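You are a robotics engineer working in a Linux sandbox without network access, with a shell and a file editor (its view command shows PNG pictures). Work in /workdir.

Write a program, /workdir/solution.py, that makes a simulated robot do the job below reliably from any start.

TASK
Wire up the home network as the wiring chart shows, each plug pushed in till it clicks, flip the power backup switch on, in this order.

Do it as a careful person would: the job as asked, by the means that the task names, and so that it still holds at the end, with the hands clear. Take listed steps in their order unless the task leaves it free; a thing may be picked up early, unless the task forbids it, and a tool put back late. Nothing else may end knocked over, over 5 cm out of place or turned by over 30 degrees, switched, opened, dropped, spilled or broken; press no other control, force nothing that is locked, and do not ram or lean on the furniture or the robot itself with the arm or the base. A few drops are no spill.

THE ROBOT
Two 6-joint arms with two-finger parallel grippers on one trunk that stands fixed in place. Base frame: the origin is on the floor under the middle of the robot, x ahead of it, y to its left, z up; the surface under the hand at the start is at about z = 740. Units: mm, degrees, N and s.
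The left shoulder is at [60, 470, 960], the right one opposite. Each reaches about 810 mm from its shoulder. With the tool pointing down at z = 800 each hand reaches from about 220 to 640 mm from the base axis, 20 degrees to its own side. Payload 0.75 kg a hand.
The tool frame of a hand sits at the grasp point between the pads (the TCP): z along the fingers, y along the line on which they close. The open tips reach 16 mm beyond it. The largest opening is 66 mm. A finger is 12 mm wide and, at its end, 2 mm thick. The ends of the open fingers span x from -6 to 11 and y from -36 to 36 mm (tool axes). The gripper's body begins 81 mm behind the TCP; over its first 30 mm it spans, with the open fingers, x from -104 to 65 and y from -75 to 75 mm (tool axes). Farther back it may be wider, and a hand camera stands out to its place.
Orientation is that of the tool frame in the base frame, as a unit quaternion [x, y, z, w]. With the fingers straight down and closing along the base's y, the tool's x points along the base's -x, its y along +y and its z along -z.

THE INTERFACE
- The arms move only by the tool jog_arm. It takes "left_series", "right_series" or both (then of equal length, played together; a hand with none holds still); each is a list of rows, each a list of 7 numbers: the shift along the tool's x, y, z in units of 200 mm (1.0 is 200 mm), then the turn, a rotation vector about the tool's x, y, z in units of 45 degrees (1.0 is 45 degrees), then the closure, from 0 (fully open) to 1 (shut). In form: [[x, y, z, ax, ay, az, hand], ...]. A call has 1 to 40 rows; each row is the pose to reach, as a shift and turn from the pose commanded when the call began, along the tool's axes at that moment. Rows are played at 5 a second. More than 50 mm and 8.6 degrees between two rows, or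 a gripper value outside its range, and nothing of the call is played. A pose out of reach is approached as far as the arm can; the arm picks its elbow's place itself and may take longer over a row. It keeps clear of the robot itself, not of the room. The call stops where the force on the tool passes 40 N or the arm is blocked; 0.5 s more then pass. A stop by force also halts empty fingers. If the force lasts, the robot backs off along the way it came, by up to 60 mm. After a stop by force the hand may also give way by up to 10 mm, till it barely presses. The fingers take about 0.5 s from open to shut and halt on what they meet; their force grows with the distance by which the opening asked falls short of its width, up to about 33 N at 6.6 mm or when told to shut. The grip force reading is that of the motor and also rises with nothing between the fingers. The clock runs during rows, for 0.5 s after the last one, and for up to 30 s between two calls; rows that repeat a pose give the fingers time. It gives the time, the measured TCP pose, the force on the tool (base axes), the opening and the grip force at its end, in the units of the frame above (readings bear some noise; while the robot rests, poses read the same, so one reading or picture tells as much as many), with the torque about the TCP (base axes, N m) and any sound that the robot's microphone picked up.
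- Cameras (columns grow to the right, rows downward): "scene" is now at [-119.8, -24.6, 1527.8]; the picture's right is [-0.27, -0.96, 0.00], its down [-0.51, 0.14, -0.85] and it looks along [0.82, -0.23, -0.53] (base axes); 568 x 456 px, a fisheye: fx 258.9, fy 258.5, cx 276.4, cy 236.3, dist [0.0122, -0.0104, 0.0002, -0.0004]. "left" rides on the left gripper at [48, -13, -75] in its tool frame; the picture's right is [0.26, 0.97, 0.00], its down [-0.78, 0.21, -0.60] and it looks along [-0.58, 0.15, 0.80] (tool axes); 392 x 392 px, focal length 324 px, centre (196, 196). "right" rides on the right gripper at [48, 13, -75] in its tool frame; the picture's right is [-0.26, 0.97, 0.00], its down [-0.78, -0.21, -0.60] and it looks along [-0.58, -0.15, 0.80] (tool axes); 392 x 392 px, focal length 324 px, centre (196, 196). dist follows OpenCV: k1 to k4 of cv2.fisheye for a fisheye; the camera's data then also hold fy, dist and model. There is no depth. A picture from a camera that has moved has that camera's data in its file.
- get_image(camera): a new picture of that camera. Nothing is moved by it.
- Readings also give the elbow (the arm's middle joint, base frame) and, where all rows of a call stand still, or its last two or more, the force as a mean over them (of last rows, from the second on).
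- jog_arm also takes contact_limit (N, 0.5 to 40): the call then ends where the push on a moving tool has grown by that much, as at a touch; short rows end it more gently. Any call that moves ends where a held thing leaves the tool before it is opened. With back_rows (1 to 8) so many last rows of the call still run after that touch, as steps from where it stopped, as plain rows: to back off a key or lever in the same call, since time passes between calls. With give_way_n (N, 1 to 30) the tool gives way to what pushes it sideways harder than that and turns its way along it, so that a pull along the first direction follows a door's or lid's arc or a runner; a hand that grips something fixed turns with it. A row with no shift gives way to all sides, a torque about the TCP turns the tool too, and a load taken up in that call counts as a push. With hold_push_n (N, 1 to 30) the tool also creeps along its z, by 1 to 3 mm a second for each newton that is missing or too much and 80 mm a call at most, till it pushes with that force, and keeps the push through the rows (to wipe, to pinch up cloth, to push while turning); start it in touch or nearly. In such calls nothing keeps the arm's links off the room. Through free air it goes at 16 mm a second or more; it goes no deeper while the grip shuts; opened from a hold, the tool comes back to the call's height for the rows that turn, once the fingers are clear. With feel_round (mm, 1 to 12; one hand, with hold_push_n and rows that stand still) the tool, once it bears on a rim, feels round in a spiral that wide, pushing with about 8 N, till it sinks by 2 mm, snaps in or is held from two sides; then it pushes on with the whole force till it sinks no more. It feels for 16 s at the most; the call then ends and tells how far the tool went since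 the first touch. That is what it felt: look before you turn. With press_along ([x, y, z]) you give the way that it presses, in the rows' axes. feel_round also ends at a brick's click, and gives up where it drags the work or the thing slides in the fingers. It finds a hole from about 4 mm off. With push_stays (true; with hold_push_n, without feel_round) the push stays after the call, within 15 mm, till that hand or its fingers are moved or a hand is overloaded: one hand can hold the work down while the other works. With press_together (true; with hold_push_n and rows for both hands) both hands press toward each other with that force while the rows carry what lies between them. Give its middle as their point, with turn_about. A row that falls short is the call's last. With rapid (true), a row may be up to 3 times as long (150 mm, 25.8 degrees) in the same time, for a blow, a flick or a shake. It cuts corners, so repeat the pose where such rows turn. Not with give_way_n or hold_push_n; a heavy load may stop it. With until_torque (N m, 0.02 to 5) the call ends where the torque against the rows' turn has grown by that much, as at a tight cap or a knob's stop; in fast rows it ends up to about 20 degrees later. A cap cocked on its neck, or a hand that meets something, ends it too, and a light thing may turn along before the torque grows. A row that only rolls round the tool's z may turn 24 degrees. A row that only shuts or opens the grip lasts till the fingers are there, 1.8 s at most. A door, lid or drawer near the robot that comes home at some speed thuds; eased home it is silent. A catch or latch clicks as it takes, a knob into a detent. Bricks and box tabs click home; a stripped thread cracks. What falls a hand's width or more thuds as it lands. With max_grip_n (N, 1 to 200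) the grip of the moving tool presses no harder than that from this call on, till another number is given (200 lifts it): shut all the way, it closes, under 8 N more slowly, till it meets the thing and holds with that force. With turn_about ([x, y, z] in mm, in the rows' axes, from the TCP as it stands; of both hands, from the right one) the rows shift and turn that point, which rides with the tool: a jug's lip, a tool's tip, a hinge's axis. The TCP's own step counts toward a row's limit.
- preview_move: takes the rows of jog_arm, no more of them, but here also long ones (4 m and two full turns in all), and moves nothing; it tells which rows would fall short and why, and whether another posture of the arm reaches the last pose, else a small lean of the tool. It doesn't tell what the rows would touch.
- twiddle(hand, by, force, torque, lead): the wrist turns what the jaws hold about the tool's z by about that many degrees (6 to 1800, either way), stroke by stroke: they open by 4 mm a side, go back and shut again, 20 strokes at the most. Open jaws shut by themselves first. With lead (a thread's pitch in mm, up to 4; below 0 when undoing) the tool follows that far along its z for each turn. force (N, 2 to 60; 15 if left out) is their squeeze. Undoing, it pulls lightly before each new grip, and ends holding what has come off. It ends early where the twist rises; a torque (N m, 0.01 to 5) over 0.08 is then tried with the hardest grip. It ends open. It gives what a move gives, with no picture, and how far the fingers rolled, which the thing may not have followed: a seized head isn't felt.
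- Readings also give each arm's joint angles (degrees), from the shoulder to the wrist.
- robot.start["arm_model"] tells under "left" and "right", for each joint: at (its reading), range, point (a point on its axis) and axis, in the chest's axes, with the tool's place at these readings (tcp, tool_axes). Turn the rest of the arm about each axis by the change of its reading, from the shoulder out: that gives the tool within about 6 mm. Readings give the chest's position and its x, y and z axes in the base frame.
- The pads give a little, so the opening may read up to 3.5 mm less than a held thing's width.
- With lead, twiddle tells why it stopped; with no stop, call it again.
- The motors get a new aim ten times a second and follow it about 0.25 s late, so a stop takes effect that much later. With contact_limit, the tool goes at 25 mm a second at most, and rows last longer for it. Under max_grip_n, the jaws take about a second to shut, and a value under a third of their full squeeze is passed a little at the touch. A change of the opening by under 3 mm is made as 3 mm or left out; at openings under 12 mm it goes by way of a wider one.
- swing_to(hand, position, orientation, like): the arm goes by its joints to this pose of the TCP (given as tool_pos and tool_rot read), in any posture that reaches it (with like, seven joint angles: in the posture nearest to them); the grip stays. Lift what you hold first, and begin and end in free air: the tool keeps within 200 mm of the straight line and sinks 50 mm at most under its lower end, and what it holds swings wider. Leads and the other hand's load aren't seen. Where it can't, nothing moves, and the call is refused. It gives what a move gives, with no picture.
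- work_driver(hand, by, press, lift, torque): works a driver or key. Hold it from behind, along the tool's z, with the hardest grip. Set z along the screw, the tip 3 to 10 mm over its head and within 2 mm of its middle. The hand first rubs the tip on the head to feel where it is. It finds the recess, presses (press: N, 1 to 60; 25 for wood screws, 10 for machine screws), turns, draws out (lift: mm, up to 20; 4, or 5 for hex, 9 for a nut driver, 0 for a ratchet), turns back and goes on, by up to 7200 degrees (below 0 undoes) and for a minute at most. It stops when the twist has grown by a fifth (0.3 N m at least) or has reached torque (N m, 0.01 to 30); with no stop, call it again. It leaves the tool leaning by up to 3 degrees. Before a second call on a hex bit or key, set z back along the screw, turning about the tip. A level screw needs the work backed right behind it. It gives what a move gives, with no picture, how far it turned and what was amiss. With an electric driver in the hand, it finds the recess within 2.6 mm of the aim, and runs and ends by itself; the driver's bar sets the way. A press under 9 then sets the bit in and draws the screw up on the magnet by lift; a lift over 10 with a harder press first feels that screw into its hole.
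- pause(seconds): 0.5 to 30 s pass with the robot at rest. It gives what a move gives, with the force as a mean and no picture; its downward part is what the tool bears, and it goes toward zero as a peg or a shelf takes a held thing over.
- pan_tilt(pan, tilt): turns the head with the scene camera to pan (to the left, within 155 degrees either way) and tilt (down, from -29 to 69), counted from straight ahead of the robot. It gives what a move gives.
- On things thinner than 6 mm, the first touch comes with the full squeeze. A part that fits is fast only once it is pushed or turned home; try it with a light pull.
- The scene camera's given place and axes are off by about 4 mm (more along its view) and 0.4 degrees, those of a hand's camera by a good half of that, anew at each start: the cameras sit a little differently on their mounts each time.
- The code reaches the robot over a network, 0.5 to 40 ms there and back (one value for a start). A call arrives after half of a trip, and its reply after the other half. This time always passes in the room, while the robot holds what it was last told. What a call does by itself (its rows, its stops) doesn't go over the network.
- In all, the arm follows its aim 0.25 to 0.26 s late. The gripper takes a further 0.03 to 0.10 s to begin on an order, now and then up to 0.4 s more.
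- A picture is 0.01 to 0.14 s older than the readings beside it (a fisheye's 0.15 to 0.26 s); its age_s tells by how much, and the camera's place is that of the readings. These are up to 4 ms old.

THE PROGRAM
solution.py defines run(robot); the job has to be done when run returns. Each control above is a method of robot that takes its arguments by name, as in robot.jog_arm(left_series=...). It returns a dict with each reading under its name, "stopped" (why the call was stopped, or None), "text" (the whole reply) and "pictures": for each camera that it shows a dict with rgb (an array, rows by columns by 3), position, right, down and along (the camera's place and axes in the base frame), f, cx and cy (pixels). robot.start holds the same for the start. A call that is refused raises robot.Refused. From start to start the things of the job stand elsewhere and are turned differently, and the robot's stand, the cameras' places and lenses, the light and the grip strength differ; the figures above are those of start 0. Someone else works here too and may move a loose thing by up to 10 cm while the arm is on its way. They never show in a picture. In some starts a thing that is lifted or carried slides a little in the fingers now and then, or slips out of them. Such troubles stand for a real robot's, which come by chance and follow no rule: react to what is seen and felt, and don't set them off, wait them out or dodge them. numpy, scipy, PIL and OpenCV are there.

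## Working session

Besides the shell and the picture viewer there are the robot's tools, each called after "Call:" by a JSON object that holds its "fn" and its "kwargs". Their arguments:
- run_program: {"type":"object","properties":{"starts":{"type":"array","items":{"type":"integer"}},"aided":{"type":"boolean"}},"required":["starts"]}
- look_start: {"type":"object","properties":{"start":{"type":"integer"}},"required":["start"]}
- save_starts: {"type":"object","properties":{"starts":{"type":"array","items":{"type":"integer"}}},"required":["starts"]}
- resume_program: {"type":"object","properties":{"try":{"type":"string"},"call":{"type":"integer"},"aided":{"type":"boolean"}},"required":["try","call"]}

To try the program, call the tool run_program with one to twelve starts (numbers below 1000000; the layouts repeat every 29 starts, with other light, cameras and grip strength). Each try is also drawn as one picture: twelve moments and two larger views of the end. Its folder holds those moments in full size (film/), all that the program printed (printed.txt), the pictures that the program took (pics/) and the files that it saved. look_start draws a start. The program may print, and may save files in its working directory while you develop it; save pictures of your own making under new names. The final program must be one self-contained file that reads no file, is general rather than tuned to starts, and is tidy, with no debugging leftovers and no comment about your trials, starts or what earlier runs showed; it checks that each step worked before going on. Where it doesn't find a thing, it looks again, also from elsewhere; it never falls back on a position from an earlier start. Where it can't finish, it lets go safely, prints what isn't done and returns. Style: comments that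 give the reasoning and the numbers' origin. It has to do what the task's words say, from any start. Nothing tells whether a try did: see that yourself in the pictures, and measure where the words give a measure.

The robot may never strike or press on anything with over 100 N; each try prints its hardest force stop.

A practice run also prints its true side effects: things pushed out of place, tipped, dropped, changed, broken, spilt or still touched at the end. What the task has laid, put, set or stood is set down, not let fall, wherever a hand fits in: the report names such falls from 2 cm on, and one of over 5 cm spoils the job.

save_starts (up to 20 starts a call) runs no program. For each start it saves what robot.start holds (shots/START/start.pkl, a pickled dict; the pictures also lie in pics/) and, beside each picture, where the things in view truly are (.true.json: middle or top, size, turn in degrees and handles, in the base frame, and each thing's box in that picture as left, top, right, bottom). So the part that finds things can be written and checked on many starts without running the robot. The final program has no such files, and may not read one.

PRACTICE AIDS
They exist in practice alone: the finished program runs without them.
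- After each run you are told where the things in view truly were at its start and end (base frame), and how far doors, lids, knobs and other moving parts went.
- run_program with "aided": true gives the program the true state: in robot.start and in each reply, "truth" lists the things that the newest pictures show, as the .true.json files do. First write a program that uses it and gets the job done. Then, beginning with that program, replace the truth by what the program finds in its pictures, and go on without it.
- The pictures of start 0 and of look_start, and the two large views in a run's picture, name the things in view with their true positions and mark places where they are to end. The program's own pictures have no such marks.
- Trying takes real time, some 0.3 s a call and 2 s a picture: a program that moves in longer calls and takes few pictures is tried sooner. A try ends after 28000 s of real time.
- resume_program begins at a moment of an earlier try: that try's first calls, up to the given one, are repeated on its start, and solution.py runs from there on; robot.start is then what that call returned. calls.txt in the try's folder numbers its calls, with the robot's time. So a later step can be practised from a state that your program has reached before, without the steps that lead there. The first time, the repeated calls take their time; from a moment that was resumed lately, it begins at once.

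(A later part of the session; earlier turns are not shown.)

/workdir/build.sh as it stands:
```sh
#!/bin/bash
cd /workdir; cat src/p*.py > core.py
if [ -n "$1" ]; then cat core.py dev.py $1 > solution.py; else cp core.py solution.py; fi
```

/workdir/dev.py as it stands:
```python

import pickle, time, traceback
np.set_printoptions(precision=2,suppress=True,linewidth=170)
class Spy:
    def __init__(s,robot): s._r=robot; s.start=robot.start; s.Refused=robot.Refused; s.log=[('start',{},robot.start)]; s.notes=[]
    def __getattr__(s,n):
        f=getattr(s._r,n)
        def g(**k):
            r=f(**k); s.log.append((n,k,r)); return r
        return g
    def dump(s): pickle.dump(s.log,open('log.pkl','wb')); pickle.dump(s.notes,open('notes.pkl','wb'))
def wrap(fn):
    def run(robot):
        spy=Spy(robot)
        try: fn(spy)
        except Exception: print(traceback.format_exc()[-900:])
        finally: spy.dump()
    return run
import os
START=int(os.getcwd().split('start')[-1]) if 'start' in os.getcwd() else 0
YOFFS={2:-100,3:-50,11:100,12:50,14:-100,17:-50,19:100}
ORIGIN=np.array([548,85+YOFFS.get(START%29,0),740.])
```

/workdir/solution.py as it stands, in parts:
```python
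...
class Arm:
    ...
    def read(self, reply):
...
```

```bash
cd /workdir; sed -n 381,760p src/p5_job.py; cat j1.py; cat tr.py
```

```text
        if plug.covered[ALONG > 0].any() or lying[0, 3] > -70:      # out from under what is over it
            arm.move(pose(turn(z=heading(lying)) @ (-25, 0, 6)) @ arm.tool, step=8)
        arm.move(pose((0, 0, 45)) @ arm.tool, step=12)
        return grasp

    def hover(self, arm, tool, height):
        """Brings a hand over a pose.  It comes shut, so no raised cable gets between the fingers."""
        self.use(arm)
        arm.grip(2)
        arm.travel(pose((0, 0, height)) @ tool, 90)

    def come_down(self, grasp, height):
        """Opens the fingers just over the top of a thing, and lowers them beside it."""
        arm, up = grasp.arm, np.cross(grasp.tool[:3, 1], np.cross((0, 0, 1), grasp.tool[:3, 1]))
        arm.move(pose(up * (height + 5)) @ grasp.tool)
        arm.nudge(difference(pose(up * (height + 2.5)) @ grasp.tool, arm.tool))
        arm.grip(grasp.opening)
        arm.nudge(difference(pose(up * (height - 1)) @ grasp.tool, arm.tool))
        free = arm.support
        for above in np.linspace(height - 1, 0, 4)[1:]:
            if arm.support < free + 8:
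                arm.nudge(difference(pose(up * above) @ grasp.tool, arm.tool) * [.5, .5, 1, .5, .5, .5])
        for _ in range(3):              # fingers that bear on the table can't shut
            if arm.support > free + 8:
                arm.nudge(np.r_[up, 0, 0, 0])
        arm.lag = np.clip(arm.lag, -SLACK, SLACK)

    def seize(self, colour, plug, socket):
        arm = self.active
        arm.grip(0)
        # The pads give by about 1 mm.  A wider grip has caught a cable as well.
        if not -2.5 < arm.opening - shape_of(colour).width < 1:
            raise Setback(f'the fingers closed to {arm.opening:.1f} mm on the plug')
        # The fingers have centred the plug and turned it into their plane.
        seen = inverse(arm.tool) @ plug
        tilt = np.degrees(np.arctan2(-seen[2, 0], seen[0, 0]))
        gripped = pose(seen[:3, 3] * [1, 0, 1], turn(y=tilt))
        self.held = Held(colour, gripped, gripped, socket, plug)

    def holding(self):
        return self.held and self.active.opening > shape_of(self.held.colour).width - 3.5

    def check_grip(self):
        """Measures the held plug anew, and makes sure that it still sits as it was gripped."""
        arm, colour, gripped = self.active, self.held.colour, self.held.gripped
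        if not self.holding():
            raise Setback('the plug slipped out of the fingers')
        view = self.observe()
        plug, agreement = fit_held(colour, view, arm.tool @ gripped)
        if agreement < .75:
            plug, agreement = fit_held(colour, view, arm.tool @ gripped, 5)
        self.held = self.held._replace(pose=inverse(arm.tool) @ plug)
        slip = difference(self.held.pose, gripped)
        if agreement < .6 or np.linalg.norm(slip[:3]) > 4 or np.linalg.norm(slip[3:]) > 8:
            raise Setback('the plug has shifted in the fingers')

    def free_spot(self):
        """A clear place where the held plug can be laid, and taken again for its socket.

        A cable that is bent or pushed together throws its plug about, so the plug is swung round
        the lead's middle, about 170 mm behind where it lay.
        """
        arm, (colour, held, _, socket, plug) = self.active, self.held
        grip = inverse(held)
        mess = cv2.blur(self.clutter(colour), (39, 61)) + 2 * cv2.blur(self.clutter(colour), (23, 41))
        ways = self.inserters(colour, socket)
        ways = [way for way in ways if way[0] < ways[0][0] + .3]
        bend = apply(plug, (-170, 0, 0))
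        alone = len(self.open_sockets(colour)) == 1     # the other end can't follow
        spots = []
        for x, y in lattice(np.arange(-280, -75, 10), np.arange(-400, 400, 8), [0])[:, :2].astype(int):
            natural = np.degrees(np.arctan2(y - bend[1], x - bend[0]))
            cost = (20 * mess[x - PLAN[0, 0, 0], y - PLAN[0, 0, 1]] + abs(x + 130) / 300
                    + (abs(y - plug[1, 3]) + abs(y - SOCKET_Y[socket])) / 300
                    + abs(np.hypot(x - bend[0], y - bend[1]) - 170) / (60 if alone else 200))
            spots += [(cost + abs(off) / (40 if alone else 200), (x, y), natural + off)
                      for off in (-40, -20, 0, 20, 40)]
        for _, place, yaw in sorted(spots):
            spot = pose((*place, shape_of(colour).height / 2), turn(z=yaw))
            if (arm.stretch(spot @ grip) < WRIST_REACH and any(
                    other.stretch(spot @ hold(colour, pitch)) < WRIST_REACH - 20 for _, other, pitch in ways)
                    and arm.reaches(spot @ grip)):
                return spot
        return pose((-230, self.middle + 30 * arm.side, shape_of(colour).height / 2))

    def lay_down(self, spot):
        arm = self.active
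        tool = spot @ inverse(self.held.pose)
        tool = pose((0, 0, max(0, .8 - lowest_tip(tool, 0)))) @ tool
        arm.travel(pose((0, 0, 20)) @ tool, 80)
        arm.move(pose((0, 0, 5)) @ tool, step=6)
        arm.move(tool, step=3)
        self.let_go()

    def let_go(self):
        """Opens the fingers and rises; if a cable holds them back, it tries to slip it off."""
        arm, self.held = self.active, None
        for opening, aside in ((arm.opening + 12, 0), (45, 0), (14, 20), (14, -40)):
            arm.grip(opening)
            try:
                if aside:
                    arm.move(pose((0, aside, 0)) @ arm.tool, step=8)
                arm.move(pose((-8, 0, 50)) @ arm.tool, step=12)
                return
            except Setback:
                continue
        raise Setback(f'the {arm.hand} hand is caught')

    # ---- plugging in

    def push(self, offset):
        """One try at the socket with the tip set off by (y, z).  Returns how it ended, and where."""
        arm, (colour, held, _, socket, _) = self.active, self.held
        nose = shape_of(colour).nose
        tip = held @ pose((BODY / 2 + nose, 0, 0))
        mouth = np.array([0, SOCKET_Y[socket], SOCKET_Z])
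        goal = pose(mouth + (0, *offset))
        # Once all joints have taken up their slack in a run-up, small steps stay within 0.5 mm.
        arm.move(pose((-24, 0, 0)) @ goal @ inverse(tip))
        slack = []
        for _ in range(20):
            off = difference(arm.tool @ tip, goal)
            if off[0] > (-2.2 if np.hypot(*off[1:3]) < .9 else -1):
                break
            if not arm.nudge(np.r_[3.5 if off[0] < -8 else 1.5 if off[0] < -2.2 else .6, -.4 * off[1:]]):
                return 'blocked', None
            slack.append(arm.lag)
        if np.hypot(*off[1:3]) > 1.3 or len(slack) < 3:
            return 'blocked', None
        slack, force, landed = np.mean(slack[-3:], 0), 0.0, None
        clicks = arm.heard.count('snap')
        # A nose that has gone in askew jams, and is freed by rocking the plug about its tip.
        tilt, tilts = 0, [2, 4, 6, 3, 0, -2, -4, -6, -3, 0]
        for _ in range(50):
            before = (arm.tool @ tip)[:3, 3]
            # Outside, the tip is steered to the goal; inside, the socket guides it.
            aside = (goal[:3, 3] - before) * [0, .5, .5] * (before[0] < 1.2)
            target = pose(before + aside + (1.2, 0, 0), turn(y=tilt)) @ inverse(tip)
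            going = arm.press(target, slack, (force, 0, 0), before)
            now = (arm.tool @ tip)[:3, 3] - mouth
            if landed is None and now[0] > -.3:
                landed = now[1:]
            if arm.heard.count('snap') > clicks:
                if going:               # a last push, to be sure that it is all the way in
                    arm.press(pose((.6, 0, 0)) @ arm.tool, slack, (min(force, 12), 0, 0), before)
                break
            # On a device's front the tip gives by under 1 mm; with 11 N it is 4 mm into a socket.
            if not going or not tilts or (now[0] < 2.4 and force > 11):
                break
            if force > 19 and now[0] - before[0] < .5:
                tilt = tilts.pop(0)
            # The arm's spring is about 2.6 N per mm: what the step fell short is asked as force.
            # Sockets take up to 19 N, and with the joints' friction 40 N stop the arm.
            force = np.clip(force + 2.6 * (1.2 - (now[0] - before[0])), 0, 21)
        arm.aim(arm.angles)
        clicked = arm.heard.count('snap') > clicks and now[0] > nose - 7
        return 'home' if clicked else 'missed' if now[0] < 2.4 else 'stuck', now[1:] if landed is None else landed

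    def back_off(self):
        arm = self.active
        arm.move(pose((-8, 0, 0)) @ arm.tool, step=2)
        away = -BODY / 2 - shape_of(self.held.colour).nose - 42 - (arm.tool @ self.held.pose)[0, 3]
        arm.move(pose((away, 0, 0)) @ arm.tool, step=6)

    def plug_in(self):
        """Pushes the held plug home.  After a miss the likeliest place left is tried next."""
        arm, colour, socket = self.active, self.held.colour, self.held.socket
        places = lattice(np.arange(-5, 5.1, .25), np.arange(-6, 6.1, .25), [0])[:, :2]
        belief = (1 + (places ** 2 / [1.0, 1.7]).sum(1) / 3) ** -2.5

        def catches(landed):            # a socket's funnel takes a tip that is 1.5 mm off
            return ramp(np.abs(places - landed).max(1), 2.0, 1.0)

        offset, endings = np.zeros(2), Counter()
        while endings.total() < 9 and endings['stuck'] < 2 and endings['missed'] < 5:
            self.check_grip()
            tool = home(socket) @ inverse(self.held.pose)
            if not arm.reaches(tool, 600) or collides(tool, arm.opening, obstacles([]), -1):
                raise Setback('the plug has tipped in the fingers')
            ending, landed = self.push(offset)
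            if ending == 'home':
                self.seated[socket] = colour
                self.let_go()
                return
            endings[ending] += 1
            if ending != 'blocked':
                belief = belief * (1 - (.9 if ending == 'missed' else .3) * catches(landed))
                offset = max(places[::7], key=lambda place: belief @ catches(place))
            self.back_off()
        raise Setback('the plug would not go in')

    def handle(self, plug, socket, grasp):
        """Takes a plug and plugs it in or lays it down, then looks where its lead has got to."""
        arm, colour = grasp.arm, plug.colour
        places = [other.pose[:2, 3] for other in self.sighted(colour) if other is not plug]
        try:
            if self.take(plug, socket, grasp).socket:
                before = pose((-shape_of(colour).nose - 42, 0, 0)) @ home(socket)
                arm.travel(before @ inverse(self.held.pose), 90)
                self.plug_in()
        except Setback as setback:
            print(f'{colour} plug: {setback}')
        self.forget(colour)
        if socket not in self.seated:
            places[:0] = self.put_down() + [plug.pose[:2, 3]]
        # An end that is dragged follows the other one.
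        between = (plug.pose[1, 3] + SOCKET_Y[socket]) / 2
        self.search(colour, places + [(-130, between), (-220, plug.pose[1, 3])])

    def put_down(self):
        """Empties the working hand and lifts it.  Returns the place of a plug that it let go."""
        arm = self.active
        if self.holding():
            spot = self.free_spot()
            try:
                self.lay_down(spot)
                return [spot[:2, 3]]
            except Setback as setback:  # then it goes down right where it is
                print(f'Setback: {setback}')
                arm.move(pose((0, 0, min(0, 3 - lowest_tip(arm.tool, 0)))) @ arm.tool, step=6)
        places = [arm.tool[:2, 3]] if self.held else []
        if self.held or arm.tool[2, 3] < 60:
            self.let_go()
        return places

    def wire(self, colour):
        """Works on one lead till both its ends are in, or till it seems no use."""
        sweeps, drags_tried, close = 0, Counter(), None
        for _ in range(20):
            if not self.open_sockets(colour) or sweeps > 4 or self.popped():
                return
            if self.make_room(colour, drags_tried):
                continue
            choice = self.choose(colour, close)
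            if choice is None:
                self.sweep(colour, sweeps)
                sweeps += 1
            elif choice[0].view is close:
                self.handle(*choice)
            else:                       # things move, so a plug is taken only after a close look
                plug, _, grasp = choice
                close = self.look(plug.pose[:3, 3], 190, [heading(plug.pose)], [grasp.arm])
                self.loose = [other for other in self.loose if other is not plug]

    # ---- checking

    def popped(self):
        return any('pop' in arm.heard for arm in self.arms)

    def inspect(self):
        """Looks at every plug in its socket; one that has come out has to be plugged in again."""
        for arm in self.arms:
            arm.heard = ''
        view = None
        for socket in sorted(self.seated, key=lambda socket: -self.active.side * SOCKET_Y[socket]):
            colour, agreement = self.seated[socket], 0
            for yaw in (None, 0, 35, -35):      # at first, the last picture may do
                if yaw is not None and self.face(home(socket)[:3, 3] - (0, 40 * self.active.side, 0), 190, [yaw]):
                    view = self.observe(sockets_too=True)
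                if view and view.shows(home(socket)):
                    plug, agreement = fit_seated(colour, view, home(socket))
                    if agreement > .7:
                        break
            if agreement < .5:
                del self.seated[socket]
            elif plug[0, 3] < -BODY / 2 - 2.5:
                self.reseat(socket, plug)
                view = None

    def reseat(self, socket, plug):
        """Takes a plug that hangs half out of its socket and pushes it home again."""
        colour = self.seated.pop(socket)
        _, arm, pitch = self.inserters(colour, socket)[0]
        shape = shape_of(colour)
        grasp = Grasp(0, arm, plug @ hold(colour, pitch), shape.width + 10, socket)
        self.hover(arm, grasp.tool, 40)
        self.come_down(grasp, shape.height)
        self.seize(colour, plug, socket)
        self.back_off()
        self.plug_in()

    def wire_all(self):
        """Wires lead after lead.  The sockets are inspected at the end, and after any pop."""
        self.survey()
        tries, inspected = Counter(), False
        for _ in range(40):
            todo = [colour for colour in CHART if self.open_sockets(colour) and tries[colour] < 3]
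            try:
                if self.popped() or not (todo or inspected):
                    self.inspect()
                    inspected = True
                elif todo:
                    tries[todo[0]] += 1
                    inspected = False
                    self.wire(todo[0])
                else:
                    return
            except Setback as setback:
                print(f'Setback: {setback}')
                self.put_down()

    # ---- the switch

    def switch_is_on(self):
        """Tells by the red mark, which rises by 3 mm; seen from a low angle that shifts it."""
        arm = self.active
        if not self.face(MARK_ON, 170, [0], [arm], 20):
            raise Setback('the switch can\'t be looked at')
        rgb = arm.picture()
        arm.orient(rgb, arm.unhidden())
        pixels = project(arm.camera, lattice(np.arange(58, 74, .25), np.arange(154, 166, .25), [75]))
        colours = sample(rgb.astype(np.float32), pixels[None])[0] + 8
        red = np.log(colours[:, 0] / colours[:, 1])
        weight = np.clip(red - (np.median(red) + red.max()) / 2, 0, None) + 1e-9
        off, on = np.linalg.norm(project(arm.camera, [MARK_OFF, MARK_ON]) - weight @ pixels / weight.sum(), axis=1)
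        return on < off

    def flip_switch(self):
        """Presses the rocker's near end down with the shut fingertips, mm by mm, till it clicks."""
        arm = self.arms[0]
        self.use(arm)
        # Pitched like this, the tips touch with one corner and the hand stays off the chart.
        tool = tool_pose((0, 0, 0), 0, 25)
        tool = pose(ROCKER - apply(tool, FINGER[2])) @ tool
        self.switch_is_on()             # its picture lets the arm learn this posture
        for _ in range(3):
            arm.travel(pose((0, 0, 25)) @ tool)
            arm.grip(0)
            arm.move(pose((0, 0, 9)) @ tool, step=6)
            arm.nudge(difference(pose((0, 0, 6)) @ tool, arm.tool))
            clicks = arm.heard.count('click')
            for _ in range(12):         # 6 mm of way, then at most 15 N on the arm's spring
                step = difference(tool, arm.tool) / 2
                if not arm.nudge(np.r_[step[:2], -1, step[3:]]) or arm.heard.count('click') > clicks:
                    break
            arm.move(pose((0, 0, 30)) @ arm.tool, step=8)
            self.switched = self.switch_is_on()
            if self.switched:
                return

    def withdraw(self):
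        """Lays down whatever is held and takes the working hand away from the table."""
        if self.active:
            self.put_down()
            self.park(self.active)


def run(robot):
    job = Job(robot)
    try:
        job.prepare()
        job.wire_all()
        if len(job.seated) == 2 * len(CHART):   # the power comes on only when all is wired
            job.flip_switch()
    except Setback as setback:
        print(f'Stopped: {setback}')
    try:
        job.withdraw()
    except Setback as setback:
        print(f'The hand could not be withdrawn: {setback}')
    undone = [f'{colour} lead to {device} {label}' for colour in CHART
              for device, label in job.open_sockets(colour)] + ['power backup switch'] * (not job.switched)
    print('Not done: ' + ', '.join(undone) if undone else 'All leads are plugged in and the switch is on.')
import sys
def ypr(P): return Rotation.from_matrix(P[:3,:3]).as_euler('ZYX',degrees=True).round().astype(int)
Base=Job
class Job(Base):
    def __init__(s,r): Base.__init__(s,r);s.out=open('trace.txt','w')
    def say(s,*a): print(f"[{len(s.robot.log)-1}]",*a,file=s.out,flush=True)
    def err(s,col,P):
        r=[r for n,k,r in s.robot.log if n=='get_image'][-1];c=apply(P,((shape_of(col).nose-10)/2,0,0))
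        T=[t for t in r.get('truth',[]) if t['name'].startswith(col) and t['name'].endswith('plug') and np.linalg.norm(t['centre']-ORIGIN-c)<25]
        if not T: return None
        t=min(T,key=lambda t:np.linalg.norm(t['centre']-ORIGIN-c));return np.r_[turn(z=-heading(P))@(c-(t['centre']-ORIGIN)),ypr(P)[1]-(90-t['tilt'])].round(1)
    def observe(s,*a,**k):
        v=Base.observe(s,*a,**k);a=s.active;r=s.robot.log[-1][2]
        s.robot.notes.append(dict(call=len(s.robot.log)-1,tag=sys._getframe(1).f_code.co_name,hand=a.hand,rgb=r['pictures'][a.hand]['rgb'],camera=a.camera,tool=a.tool,mount=a.mount,free=v.known,opening=a.opening,truth=r.get('truth'),origin=ORIGIN,held=s.held and tuple(s.held),seated=dict(s.seated)))
        return v
    def plan_grasp(s,plug,k,arms=None):
        g=Base.plan_grasp(s,plug,k,arms)
        if arms: s.say('  lies',ypr(plug.pose),'err',s.err(plug.colour,plug.pose),g and (g.socket,round(g.opening)))
        return g
    def found(s): s.say('  found',[(p.colour[:3],*p.pose[:2,3].round().astype(int).tolist()) for p in s.loose])
    def survey(s): s.say('SWEEP 0');Base.survey(s);s.found()
    def sweep(s,col,c): s.say('SWEEP',col,c);Base.sweep(s,col,c);s.found()
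    def draw_out(s,col,avoid):
        s.plan=None;n=len(s.robot.log)
        try: r=Base.draw_out(s,col,avoid)
        except Setback as e: s.say('DRAG',col,'SETBACK',e);raise
        if r: s.say(f'DRAG {col} from call {n}',s.plan[0].hand,'off' if avoid.any() else '',[(*T[:2,3].round().astype(int).tolist(),round(s.plan[0].yaw(T))) for T in (s.plan[1][0],s.plan[1][1],s.plan[1][-1])],'->',[(*p.pose[:2,3].round().astype(int).tolist(),round(heading(p.pose))) for p in s.sighted(col)])
        return r
    def drag(s,*a):
        try: return Base.drag(s,*a)
        except Setback as e: s.say('DRAG  SETBACK',e);raise
    def plan_drag(s,*a): s.plan=Base.plan_drag(s,*a);return s.plan
    def take(s,plug,k,g):
        s.say('TAKE',plug.colour,plug.pose[:2,3].round(),f'yaw {heading(plug.pose):.0f} cost {g.cost:.1f} x{s.socket_for(plug)[1]:.1f} {g.arm.hand} p{np.degrees(np.arccos(-g.tool[2,2])):.0f}',g.socket and SOCKET_Y[g.socket],'room',plug.room.min(1),'cov',plug.covered.sum(),'end',3-len(s.open_sockets(plug.colour)))
        try: return Base.take(s,plug,k,g)
        except Setback as e: s.say('  SETBACK',e);raise
    def check_grip(s):
        try: Base.check_grip(s)
        finally:
            if s.holding(): s.say(f'  held w{s.active.opening:.1f} d',difference(inverse(s.held.gripped)@s.held[1],pose())[[0,1,2,4,5]].round(1),'err',s.err(s.held[0],s.active.tool@s.held[1]))
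    def plug_in(s):
        try: return Base.plug_in(s)
        except Setback as e: s.say('  SETBACK',e);raise
    def push(s,*a):
        a0=s.active;P=a0.press;log=[]
        def press(t,sl,f,p): log.append((f[0],ypr(t@s.held[1])[1]));return P(t,sl,f,p)
        a0.press=press
        try: r=Base.push(s,*a)
        finally: del a0.press
        s.say('  push',r[0],a[0],r[1] if r[1] is None else r[1].round(1),f"x {(s.active.tool@s.held[1])[0,3]+14:.1f}",*( [f'F{max(log)[0]:.0f}',f'tilt{log[-1][1]}'] if log else []));return r
    def lay_down(s,spot):
        s.say('  lay',spot[:2,3],round(heading(spot)));return Base.lay_down(s,spot)
    def inspect(s):
        global fit_seated
        F=fit_seated;log=[]
        def f(c,v,p):
            r=F(c,v,p);log.append(f'{c[:2]}{r[0][0,3]+14:.1f}/{r[1]:.2f}');return r
        fit_seated=f;pop=s.popped()
        try: Base.inspect(s)
        finally: fit_seated=F;s.say('CHECK','pop' if pop else '',*log,len(s.seated))
    def switch_is_on(s):
        r=Base.switch_is_on(s);s.say('SWITCH',r,s.active.heard[-20:]);return r
run=wrap(run)
import sys,glob,re
# compact trace: one line per TAKE; -a shows all, else only the troubled ones
allf='-a' in sys.argv
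for pat in [a for a in sys.argv[1:] if a!='-a']:
  for d in sorted(glob.glob(f'/workdir/runs/{pat}*'),key=lambda d:int(d.split('start')[-1])):
    if '_start' in pat and not d.endswith(pat): continue
    try: L=open(d+'/trace.txt').read().splitlines()
    except OSError: continue
    rows=[]
    for l in L:
        l=re.sub(r'\s+',' ',l).replace('[ ','[').replace('. ',' ').replace('.]',']');k,_,r=l.partition(' ')
        if r.startswith('TAKE'): rows.append(k+re.sub(r' cost \S+','',r[4:]))
        elif r.startswith(('SWEEP','CHECK','SWITCH','DRAG')): rows.append(k+' '+r)
        elif r.startswith('found'): rows[-1]+=' n=%d'%r.count('(')
        elif r.startswith('lies'): rows[-1]+=' '+r.split(' err')[0][5:]
        elif r.startswith('push'): rows[-1]+=' '+{'home':'H','missed':'m','stuck':'s','blocked':'b'}[r.split()[1]]
        elif r.startswith('SETBACK'): rows[-1]+=' !'+r[12:40]
        elif r.startswith('lay'): rows[-1]+=' '+r
    print(d.split('/')[-1],L[-1].split()[0],'H',sum(' H' in r for r in rows),'m',sum(r.count(' m ') for r in rows),'b',sum(r.count(' b ') for r in rows))
    for r in rows:
        if allf or not (re.search(r'\]( b)*( m)?( b)* H$',r) or 'SWEEP 0 n=12' in r or r.endswith(' ok')): print('  ',r)
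```

```bash
cd /workdir; ./build.sh j1.py; python -c "import ast;ast.parse(open('solution.py').read())"
```

```text
(no output)
```

Call:
{"fn": "run_program", "kwargs": {"starts": [0,8,9,10,11,12,13,14], "aided": true}}

```text
start 0: the program ran to its end; ended at 1395 s after 975 calls; force stops 0; side effects: none; picture: runs/026_start0/film.png
truly, at the start (base frame, mm): yellow network lead middle [392.0, 312.0, 743.0]; yellow network plug middle [526.0, 315.0, 746.0], turned -99.0 degrees; yellow network plug middle [515.0, 254.0, 746.0], turned -102.0 degrees; orange power lead middle [365.0, 107.0, 743.0]; orange power plug middle [456.0, 146.0, 746.0], turned -84.0 degrees; orange power plug middle [462.0, 85.0, 746.0], turned -84.0 degrees; black power lead middle [297.0, 338.0, 745.0]; black power plug middle [392.0, 361.0, 746.0], turned -91.0 degrees; black power plug middle [387.0, 338.0, 750.0], turned -71.0 degrees; blue network lead middle [290.0, -149.0, 743.0]; blue network plug middle [398.0, -131.0, 746.0], turned -97.0 degrees; blue network plug middle [391.0, -192.0, 746.0], turned -97.0 degrees; purple usb lead middle [396.0, -240.0, 743.0]; purple usb plug middle [505.0, -246.0, 745.0], turned -111.0 degrees; green audio lead middle [390.0, -56.0, 743.0]; green audio plug middle [507.0, -28.0, 745.0], turned -91.0 degrees
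truly, at the end (base frame, mm): yellow network lead middle [426.0, 250.0, 759.0]; orange power lead middle [441.0, 307.0, 765.0]; orange power plug middle [533.0, 270.0, 779.0], turned -91.0 degrees; black power lead middle [441.0, 185.0, 766.0]; blue network lead middle [433.0, 8.0, 761.0]; purple usb lead middle [434.0, -154.0, 761.0]; green audio lead middle [427.0, -221.0, 761.0]; green audio plug middle [536.0, -307.0, 780.0], turned -90.0 degrees; power backup switch middle [606.0, 245.0, 811.0], turned to 11.0 degrees (shut -11.0, open 11.0); memory module middle [400.0, -615.0, 769.0], turned -90.0 degrees; memory module middle [444.0, -615.0, 769.0], turned -90.0 degrees; network card middle [484.0, -612.0, 778.0], turned -90.0 degrees; blue tape gun middle [412.0, 614.0, 769.0], turned 10.0 degrees; graphics card middle [540.0, -614.0, 782.0], turned -90.0 degrees; slotted foam holder middle [518.0, -615.0, 754.0], turned -90.0 degrees; disk drive middle [588.0, -615.0, 786.0], turned -90.0 degrees
truly, parts that move: power backup switch turns from -11 (shut) to 11 (open) degrees: -11 at the start, -11 to 11 on the way, 11 at the end
All leads are plugged in and the switch is on.

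start 8: the program ran to its end; ended at 1482 s after 999 calls; force stops 1, the hardest at 40 N; side effects: none; picture: runs/026_start8/film.png
truly, at the start (base frame, mm): yellow network lead middle [346.0, 201.0, 743.0]; yellow network plug middle [476.0, 234.0, 746.0], turned -89.0 degrees; yellow network plug middle [477.0, 172.0, 746.0], turned -89.0 degrees; orange power lead middle [373.0, 56.0, 743.0]; orange power plug middle [463.0, 96.0, 746.0], turned -83.0 degrees; orange power plug middle [470.0, 35.0, 746.0], turned -83.0 degrees; black power lead middle [335.0, 399.0, 743.0]; black power plug middle [431.0, 425.0, 746.0], turned -93.0 degrees; black power plug middle [428.0, 363.0, 746.0], turned -93.0 degrees; blue network lead middle [301.0, -115.0, 743.0]; blue network plug middle [411.0, -105.0, 746.0], turned -101.0 degrees; blue network plug middle [399.0, -166.0, 746.0], turned -101.0 degrees; purple usb lead middle [315.0, -260.0, 743.0]; purple usb plug middle [424.0, -259.0, 745.0], turned -106.0 degrees; purple usb plug middle [407.0, -318.0, 745.0], turned -106.0 degrees; green audio lead middle [395.0, -74.0, 743.0]
truly, at the end (base frame, mm): yellow network lead middle [426.0, 247.0, 759.0]; orange power lead middle [441.0, 307.0, 765.0]; orange power plug middle [533.0, 270.0, 779.0], turned -90.0 degrees; black power lead middle [441.0, 185.0, 765.0]; blue network lead middle [433.0, 8.0, 761.0]; purple usb lead middle [434.0, -153.0, 761.0]; green audio lead middle [435.0, -198.0, 763.0]; green audio plug middle [536.0, -307.0, 780.0], turned -90.0 degrees; power backup switch middle [606.0, 245.0, 811.0], turned to 10.9 degrees (shut -11.0, open 11.0); memory module middle [400.0, -615.0, 769.0], turned -90.0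 degrees; blue tape gun middle [412.0, 614.0, 769.0], turned 10.0 degrees; memory module middle [444.0, -615.0, 769.0], turned -90.0 degrees; network card middle [484.0, -612.0, 778.0], turned -90.0 degrees; graphics card middle [540.0, -614.0, 782.0], turned -90.0 degrees; slotted foam holder middle [518.0, -615.0, 754.0], turned -90.0 degrees; disk drive middle [588.0, -615.0, 786.0], turned -90.0 degrees
truly, parts that move: power backup switch turns from -11 (shut) to 11 (open) degrees: -11 at the start, -11 to 10.9 on the way, 10.9 at the end
orange plug: the fingers closed to 6.0 mm on the plug
All leads are plugged in and the switch is on.

start 9: the program ran to its end; ended at 1552 s after 1050 calls; force stops 0; side effects: none; picture: runs/026_start9/film.png
truly, at the start (base frame, mm): yellow network lead middle [306.0, 147.0, 743.0]; yellow network plug middle [420.0, 219.0, 746.0], turned -71.0 degrees; yellow network plug middle [440.0, 160.0, 746.0], turned -71.0 degrees; orange power lead middle [406.0, 29.0, 743.0]; orange power plug middle [474.0, 100.0, 746.0], turned -62.0 degrees; orange power plug middle [503.0, 46.0, 746.0], turned -62.0 degrees; black power lead middle [433.0, 486.0, 743.0]; blue network lead middle [324.0, -141.0, 743.0]; blue network plug middle [434.0, -138.0, 746.0], turned -105.0 degrees; blue network plug middle [418.0, -198.0, 746.0], turned -106.0 degrees; purple usb lead middle [377.0, -228.0, 743.0]; green audio lead middle [388.0, -100.0, 746.0]; green audio plug middle [474.0, -21.0, 745.0], turned -56.0 degrees; green audio plug middle [509.0, -72.0, 745.0], turned -56.0 degrees; power backup switch middle [606.0, 245.0, 811.0], turned to -11.0 degrees (shut -11.0, open 11.0)
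truly, at the end (base frame, mm): yellow network lead middle [426.0, 248.0, 760.0]; orange power lead middle [442.0, 298.0, 765.0]; orange power plug middle [533.0, 270.0, 779.0], turned -90.0 degrees; black power lead middle [449.0, 215.0, 770.0]; blue network lead middle [433.0, 9.0, 761.0]; purple usb lead middle [434.0, -152.0, 761.0]; green audio lead middle [442.0, -219.0, 767.0]; power backup switch middle [606.0, 245.0, 811.0], turned to 11.0 degrees (shut -11.0, open 11.0); memory module middle [400.0, -615.0, 769.0], turned -90.0 degrees; memory module middle [444.0, -615.0, 769.0], turned -90.0 degrees; network card middle [484.0, -612.0, 778.0], turned -90.0 degrees; blue tape gun middle [412.0, 614.0, 769.0], turned 10.0 degrees; graphics card middle [540.0, -614.0, 782.0], turned -90.0 degrees; slotted foam holder middle [518.0, -615.0, 754.0], turned -90.0 degrees; disk drive middle [588.0, -615.0, 786.0], turned -90.0 degrees; disk drive middle [634.0, -615.0, 786.0], turned -90.0 degrees
truly, parts that move: power backup switch turns from -11 (shut) to 11 (open) degrees: -11 at the start, -11 to 11 on the way, 11 at the end; brown carton back bottom flap turns from 90 (shut) to 0 (open) degrees: 0 at the start, 0 to 0 on the way, 0 at the end
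All leads are plugged in and the switch is on.

start 10: the program ran to its end; ended at 1463 s after 996 calls; force stops 0; side effects: none; picture: runs/026_start10/film.png
truly, at the start (base frame, mm): yellow network lead middle [391.0, 148.0, 743.0]; yellow network plug middle [526.0, 162.0, 746.0], turned -98.0 degrees; yellow network plug middle [516.0, 100.0, 746.0], turned -96.0 degrees; orange power lead middle [333.0, 93.0, 745.0]; orange power plug middle [407.0, 163.0, 746.0], turned -65.0 degrees; orange power plug middle [434.0, 89.0, 746.0], turned -72.0 degrees; black power lead middle [395.0, 416.0, 743.0]; black power plug middle [476.0, 358.0, 746.0], turned -107.0 degrees; blue network lead middle [349.0, -155.0, 743.0]; blue network plug middle [459.0, -162.0, 746.0], turned -110.0 degrees; blue network plug middle [438.0, -219.0, 746.0], turned -109.0 degrees; purple usb lead middle [418.0, -266.0, 743.0]; purple usb plug middle [523.0, -240.0, 745.0], turned -92.0 degrees; green audio lead middle [390.0, -16.0, 743.0]; green audio plug middle [511.0, -19.0, 745.0], turned -106.0 degrees; green audio plug middle [494.0, -78.0, 745.0], turned -106.0 degrees
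truly, at the end (base frame, mm): yellow network lead middle [426.0, 248.0, 759.0]; orange power lead middle [441.0, 306.0, 766.0]; orange power plug middle [534.0, 270.0, 780.0], turned -90.0 degrees; black power lead middle [441.0, 186.0, 765.0]; blue network lead middle [433.0, 8.0, 761.0]; purple usb lead middle [434.0, -152.0, 761.0]; green audio lead middle [427.0, -221.0, 762.0]; green audio plug middle [536.0, -307.0, 780.0], turned -90.0 degrees; power backup switch middle [606.0, 245.0, 811.0], turned to 11.0 degrees (shut -11.0, open 11.0); memory module middle [400.0, -615.0, 769.0], turned -90.0 degrees; blue tape gun middle [412.0, 614.0, 769.0], turned 10.0 degrees; memory module middle [444.0, -615.0, 769.0], turned -90.0 degrees; network card middle [484.0, -612.0, 778.0], turned -90.0 degrees; graphics card middle [540.0, -614.0, 782.0], turned -90.0 degrees; slotted foam holder middle [518.0, -615.0, 754.0], turned -90.0 degrees; disk drive middle [588.0, -615.0, 786.0], turned -90.0 degrees
truly, parts that move: power backup switch turns from -11 (shut) to 11 (open) degrees: -11 at the start, -11 to 11 on the way, 11 at the end
All leads are plugged in and the switch is on.

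start 11: the program ran to its end; ended at 1462 s after 991 calls; force stops 0; side effects: none; picture: runs/026_start11/film.png
truly, at the start (base frame, mm): yellow network lead middle [316.0, 356.0, 743.0]; yellow network plug middle [451.0, 356.0, 746.0], turned -101.0 degrees; yellow network plug middle [437.0, 296.0, 746.0], turned -104.0 degrees; orange power lead middle [328.0, 133.0, 747.0]; orange power plug middle [355.0, 235.0, 746.0], turned -32.0 degrees; orange power plug middle [427.0, 169.0, 746.0], turned -53.0 degrees; black power lead middle [428.0, 418.0, 743.0]; black power plug middle [500.0, 486.0, 746.0], turned -65.0 degrees; black power plug middle [527.0, 430.0, 746.0], turned -65.0 degrees; blue network lead middle [333.0, -9.0, 743.0]; blue network plug middle [444.0, -4.0, 746.0], turned -104.0 degrees; blue network plug middle [429.0, -65.0, 746.0], turned -104.0 degrees; purple usb lead middle [412.0, -163.0, 743.0]; purple usb plug middle [519.0, -144.0, 745.0], turned -97.0 degrees; purple usb plug middle [512.0, -206.0, 745.0], turned -97.0 degrees; green audio lead middle [327.0, 136.0, 743.0]
truly, at the end (base frame, mm): yellow network lead middle [427.0, 348.0, 759.0]; orange power lead middle [441.0, 406.0, 766.0]; orange power plug middle [534.0, 370.0, 780.0], turned -90.0 degrees; black power lead middle [443.0, 273.0, 766.0]; blue network lead middle [433.0, 110.0, 761.0]; purple usb lead middle [434.0, -52.0, 761.0]; green audio lead middle [427.0, -121.0, 761.0]; power backup switch middle [606.0, 345.0, 811.0], turned to 11.0 degrees (shut -11.0, open 11.0); memory module middle [400.0, -515.0, 769.0], turned -90.0 degrees; memory module middle [444.0, -515.0, 769.0], turned -90.0 degrees; network card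 middle [484.0, -512.0, 778.0], turned -90.0 degrees; graphics card middle [540.0, -514.0, 782.0], turned -90.0 degrees; slotted foam holder middle [518.0, -515.0, 754.0], turned -90.0 degrees; disk drive middle [588.0, -515.0, 786.0], turned -90.0 degrees; disk drive middle [634.0, -515.0, 786.0], turned -90.0 degrees; blue tape gun middle [412.0, 714.0, 769.0], turned 10.0 degrees
truly, parts that move: power backup switch turns from -11 (shut) to 11 (open) degrees: -11 at the start, -11 to 11 on the way, 11 at the end
green lead: the left hand was stopped on its way
All leads are plugged in and the switch is on.

start 12: the program ran to its end; ended at 1275 s after 882 calls; force stops 0; side effects: none; picture: runs/026_start12/film.png
truly, at the start (base frame, mm): yellow network lead middle [387.0, 196.0, 743.0]; yellow network plug middle [517.0, 229.0, 746.0], turned -88.0 degrees; orange power lead middle [327.0, 141.0, 745.0]; orange power plug middle [403.0, 204.0, 746.0], turned -68.0 degrees; orange power plug middle [427.0, 141.0, 746.0], turned -73.0 degrees; black power lead middle [376.0, 424.0, 743.0]; black power plug middle [473.0, 446.0, 746.0], turned -95.0 degrees; black power plug middle [467.0, 385.0, 746.0], turned -95.0 degrees; blue network lead middle [293.0, -59.0, 743.0]; blue network plug middle [403.0, -68.0, 746.0], turned -111.0 degrees; blue network plug middle [381.0, -126.0, 746.0], turned -111.0 degrees; purple usb lead middle [372.0, -267.0, 743.0]; purple usb plug middle [458.0, -202.0, 745.0], turned -69.0 degrees; purple usb plug middle [480.0, -260.0, 745.0], turned -69.0 degrees; green audio lead middle [349.0, 26.0, 743.0]; green audio plug middle [460.0, 74.0, 745.0], turned -81.0 degrees
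truly, at the end (base frame, mm): yellow network lead middle [427.0, 299.0, 759.0]; orange power lead middle [441.0, 356.0, 769.0]; orange power plug middle [533.0, 320.0, 781.0], turned -90.0 degrees; black power lead middle [441.0, 236.0, 765.0]; blue network lead middle [433.0, 59.0, 762.0]; purple usb lead middle [434.0, -103.0, 762.0]; green audio lead middle [427.0, -171.0, 762.0]; power backup switch middle [606.0, 295.0, 811.0], turned to 11.0 degrees (shut -11.0, open 11.0); memory module middle [400.0, -565.0, 769.0], turned -90.0 degrees; memory module middle [444.0, -565.0, 769.0], turned -90.0 degrees; network card middle [484.0, -562.0, 778.0], turned -90.0 degrees; graphics card middle [540.0, -564.0, 782.0], turned -90.0 degrees; blue tape gun middle [412.0, 664.0, 769.0], turned 10.0 degrees; slotted foam holder middle [518.0, -565.0, 754.0], turned -90.0 degrees; disk drive middle [588.0, -565.0, 786.0], turned -90.0 degrees; disk drive middle [634.0, -565.0, 786.0], turned -90.0 degrees
truly, parts that move: power backup switch turns from -11 (shut) to 11 (open) degrees: -11 at the start, -11 to 11 on the way, 11 at the end
All leads are plugged in and the switch is on.

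start 13: the program ran to its end; ended at 1393 s after 952 calls; force stops 0; side effects: none; picture: runs/026_start13/film.png
truly, at the start (base frame, mm): yellow network lead middle [316.0, 243.0, 744.0]; yellow network plug middle [439.0, 300.0, 746.0], turned -80.0 degrees; yellow network plug middle [449.0, 238.0, 746.0], turned -78.0 degrees; orange power lead middle [337.0, 165.0, 744.0]; orange power plug middle [433.0, 148.0, 746.0], turned -115.0 degrees; orange power plug middle [410.0, 103.0, 746.0], turned -111.0 degrees; black power lead middle [358.0, 418.0, 743.0]; black power plug middle [457.0, 414.0, 746.0], turned -111.0 degrees; black power plug middle [435.0, 356.0, 746.0], turned -111.0 degrees; blue network lead middle [370.0, -135.0, 743.0]; blue network plug middle [478.0, -109.0, 746.0], turned -93.0 degrees; blue network plug middle [474.0, -171.0, 746.0], turned -93.0 degrees; purple usb lead middle [341.0, -252.0, 743.0]; purple usb plug middle [450.0, -252.0, 745.0], turned -107.0 degrees; purple usb plug middle [432.0, -312.0, 745.0], turned -107.0 degrees; green audio lead middle [278.0, -8.0, 743.0]
truly, at the end (base frame, mm): yellow network lead middle [424.0, 254.0, 759.0]; orange power lead middle [495.0, 350.0, 779.0]; orange power plug middle [534.0, 270.0, 780.0], turned -91.0 degrees; black power lead middle [441.0, 186.0, 765.0]; blue network lead middle [433.0, 8.0, 761.0]; purple usb lead middle [434.0, -153.0, 761.0]; green audio lead middle [427.0, -221.0, 761.0]; green audio plug middle [536.0, -307.0, 780.0], turned -90.0 degrees; power backup switch middle [606.0, 245.0, 811.0], turned to 11.0 degrees (shut -11.0, open 11.0); memory module middle [400.0, -615.0, 769.0], turned -90.0 degrees; memory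 module middle [444.0, -615.0, 769.0], turned -90.0 degrees; blue tape gun middle [412.0, 614.0, 769.0], turned 10.0 degrees; network card middle [484.0, -612.0, 778.0], turned -90.0 degrees; graphics card middle [540.0, -614.0, 782.0], turned -90.0 degrees; slotted foam holder middle [518.0, -615.0, 754.0], turned -90.0 degrees; disk drive middle [588.0, -615.0, 786.0], turned -90.0 degrees
truly, parts that move: power backup switch turns from -11 (shut) to 11 (open) degrees: -11 at the start, -11 to 11 on the way, 11 at the end
orange lead: the fingers closed to 0.0 mm on the cable
All leads are plugged in and the switch is on.

start 14: the program ran to its end; ended at 1190 s after 838 calls; force stops 0; side effects: none; picture: runs/026_start14/film.png
truly, at the start (base frame, mm): yellow network lead middle [366.0, 152.0, 743.0]; yellow network plug middle [501.0, 181.0, 746.0], turned -97.0 degrees; yellow network plug middle [492.0, 119.0, 746.0], turned -97.0 degrees; orange power lead middle [436.0, 98.0, 749.0]; orange power plug middle [498.0, 24.0, 746.0], turned -124.0 degrees; black power lead middle [294.0, 212.0, 743.0]; black power plug middle [377.0, 265.0, 746.0], turned -76.0 degrees; black power plug middle [393.0, 205.0, 746.0], turned -76.0 degrees; blue network lead middle [329.0, -226.0, 743.0]; blue network plug middle [436.0, -253.0, 746.0], turned -120.0 degrees; blue network plug middle [405.0, -306.0, 746.0], turned -120.0 degrees; purple usb lead middle [364.0, -437.0, 743.0]; green audio lead middle [268.0, -41.0, 743.0]; green audio plug middle [379.0, 8.0, 745.0], turned -81.0 degrees; green audio plug middle [388.0, -54.0, 745.0], turned -81.0 degrees; power backup switch middle [606.0, 145.0, 811.0], turned to -11.0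 degrees (shut -11.0, open 11.0)
truly, at the end (base frame, mm): yellow network lead middle [427.0, 143.0, 758.0]; yellow network plug middle [535.0, 289.0, 780.0], turned -89.0 degrees; orange power lead middle [445.0, 186.0, 762.0]; orange power plug middle [518.0, 149.0, 746.0], turned -136.0 degrees; orange power plug middle [534.0, 170.0, 780.0], turned -90.0 degrees; black power lead middle [442.0, 96.0, 763.0]; blue network lead middle [433.0, -93.0, 761.0]; purple usb lead middle [434.0, -252.0, 761.0]; purple usb plug middle [533.0, -315.0, 780.0], turned -90.0 degrees; green audio lead middle [427.0, -320.0, 762.0]; green audio plug middle [536.0, -407.0, 780.0], turned -90.0 degrees; blue tape gun middle [412.0, 514.0, 769.0], turned 10.0 degrees; memory module middle [400.0, -715.0, 769.0], turned -90.0 degrees; memory module middle [444.0, -715.0, 769.0], turned -90.0 degrees; network card middle [484.0, -712.0, 778.0], turned -90.0 degrees; graphics card middle [540.0, -714.0, 782.0], turned -90.0 degrees
truly, parts that move: power backup switch turns from -11 (shut) to 11 (open) degrees: -11 at the start, -11 to -11 on the way, -11 at the end; brown carton back bottom flap turns from 90 (shut) to 0 (open) degrees: 0 at the start, 0 to 0 on the way, 0 at the end; brown carton back wall turns from 90 (shut) to 0 (open) degrees: 178 at the start, 178 to 178 on the way, 178 at the end; brown carton back top flap turns from 90 (shut) to 0 (open) degrees: 0 at the start, 0 to 0 on the way, 0 at the end
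Not done: orange lead to modem 9V, power backup switch
```

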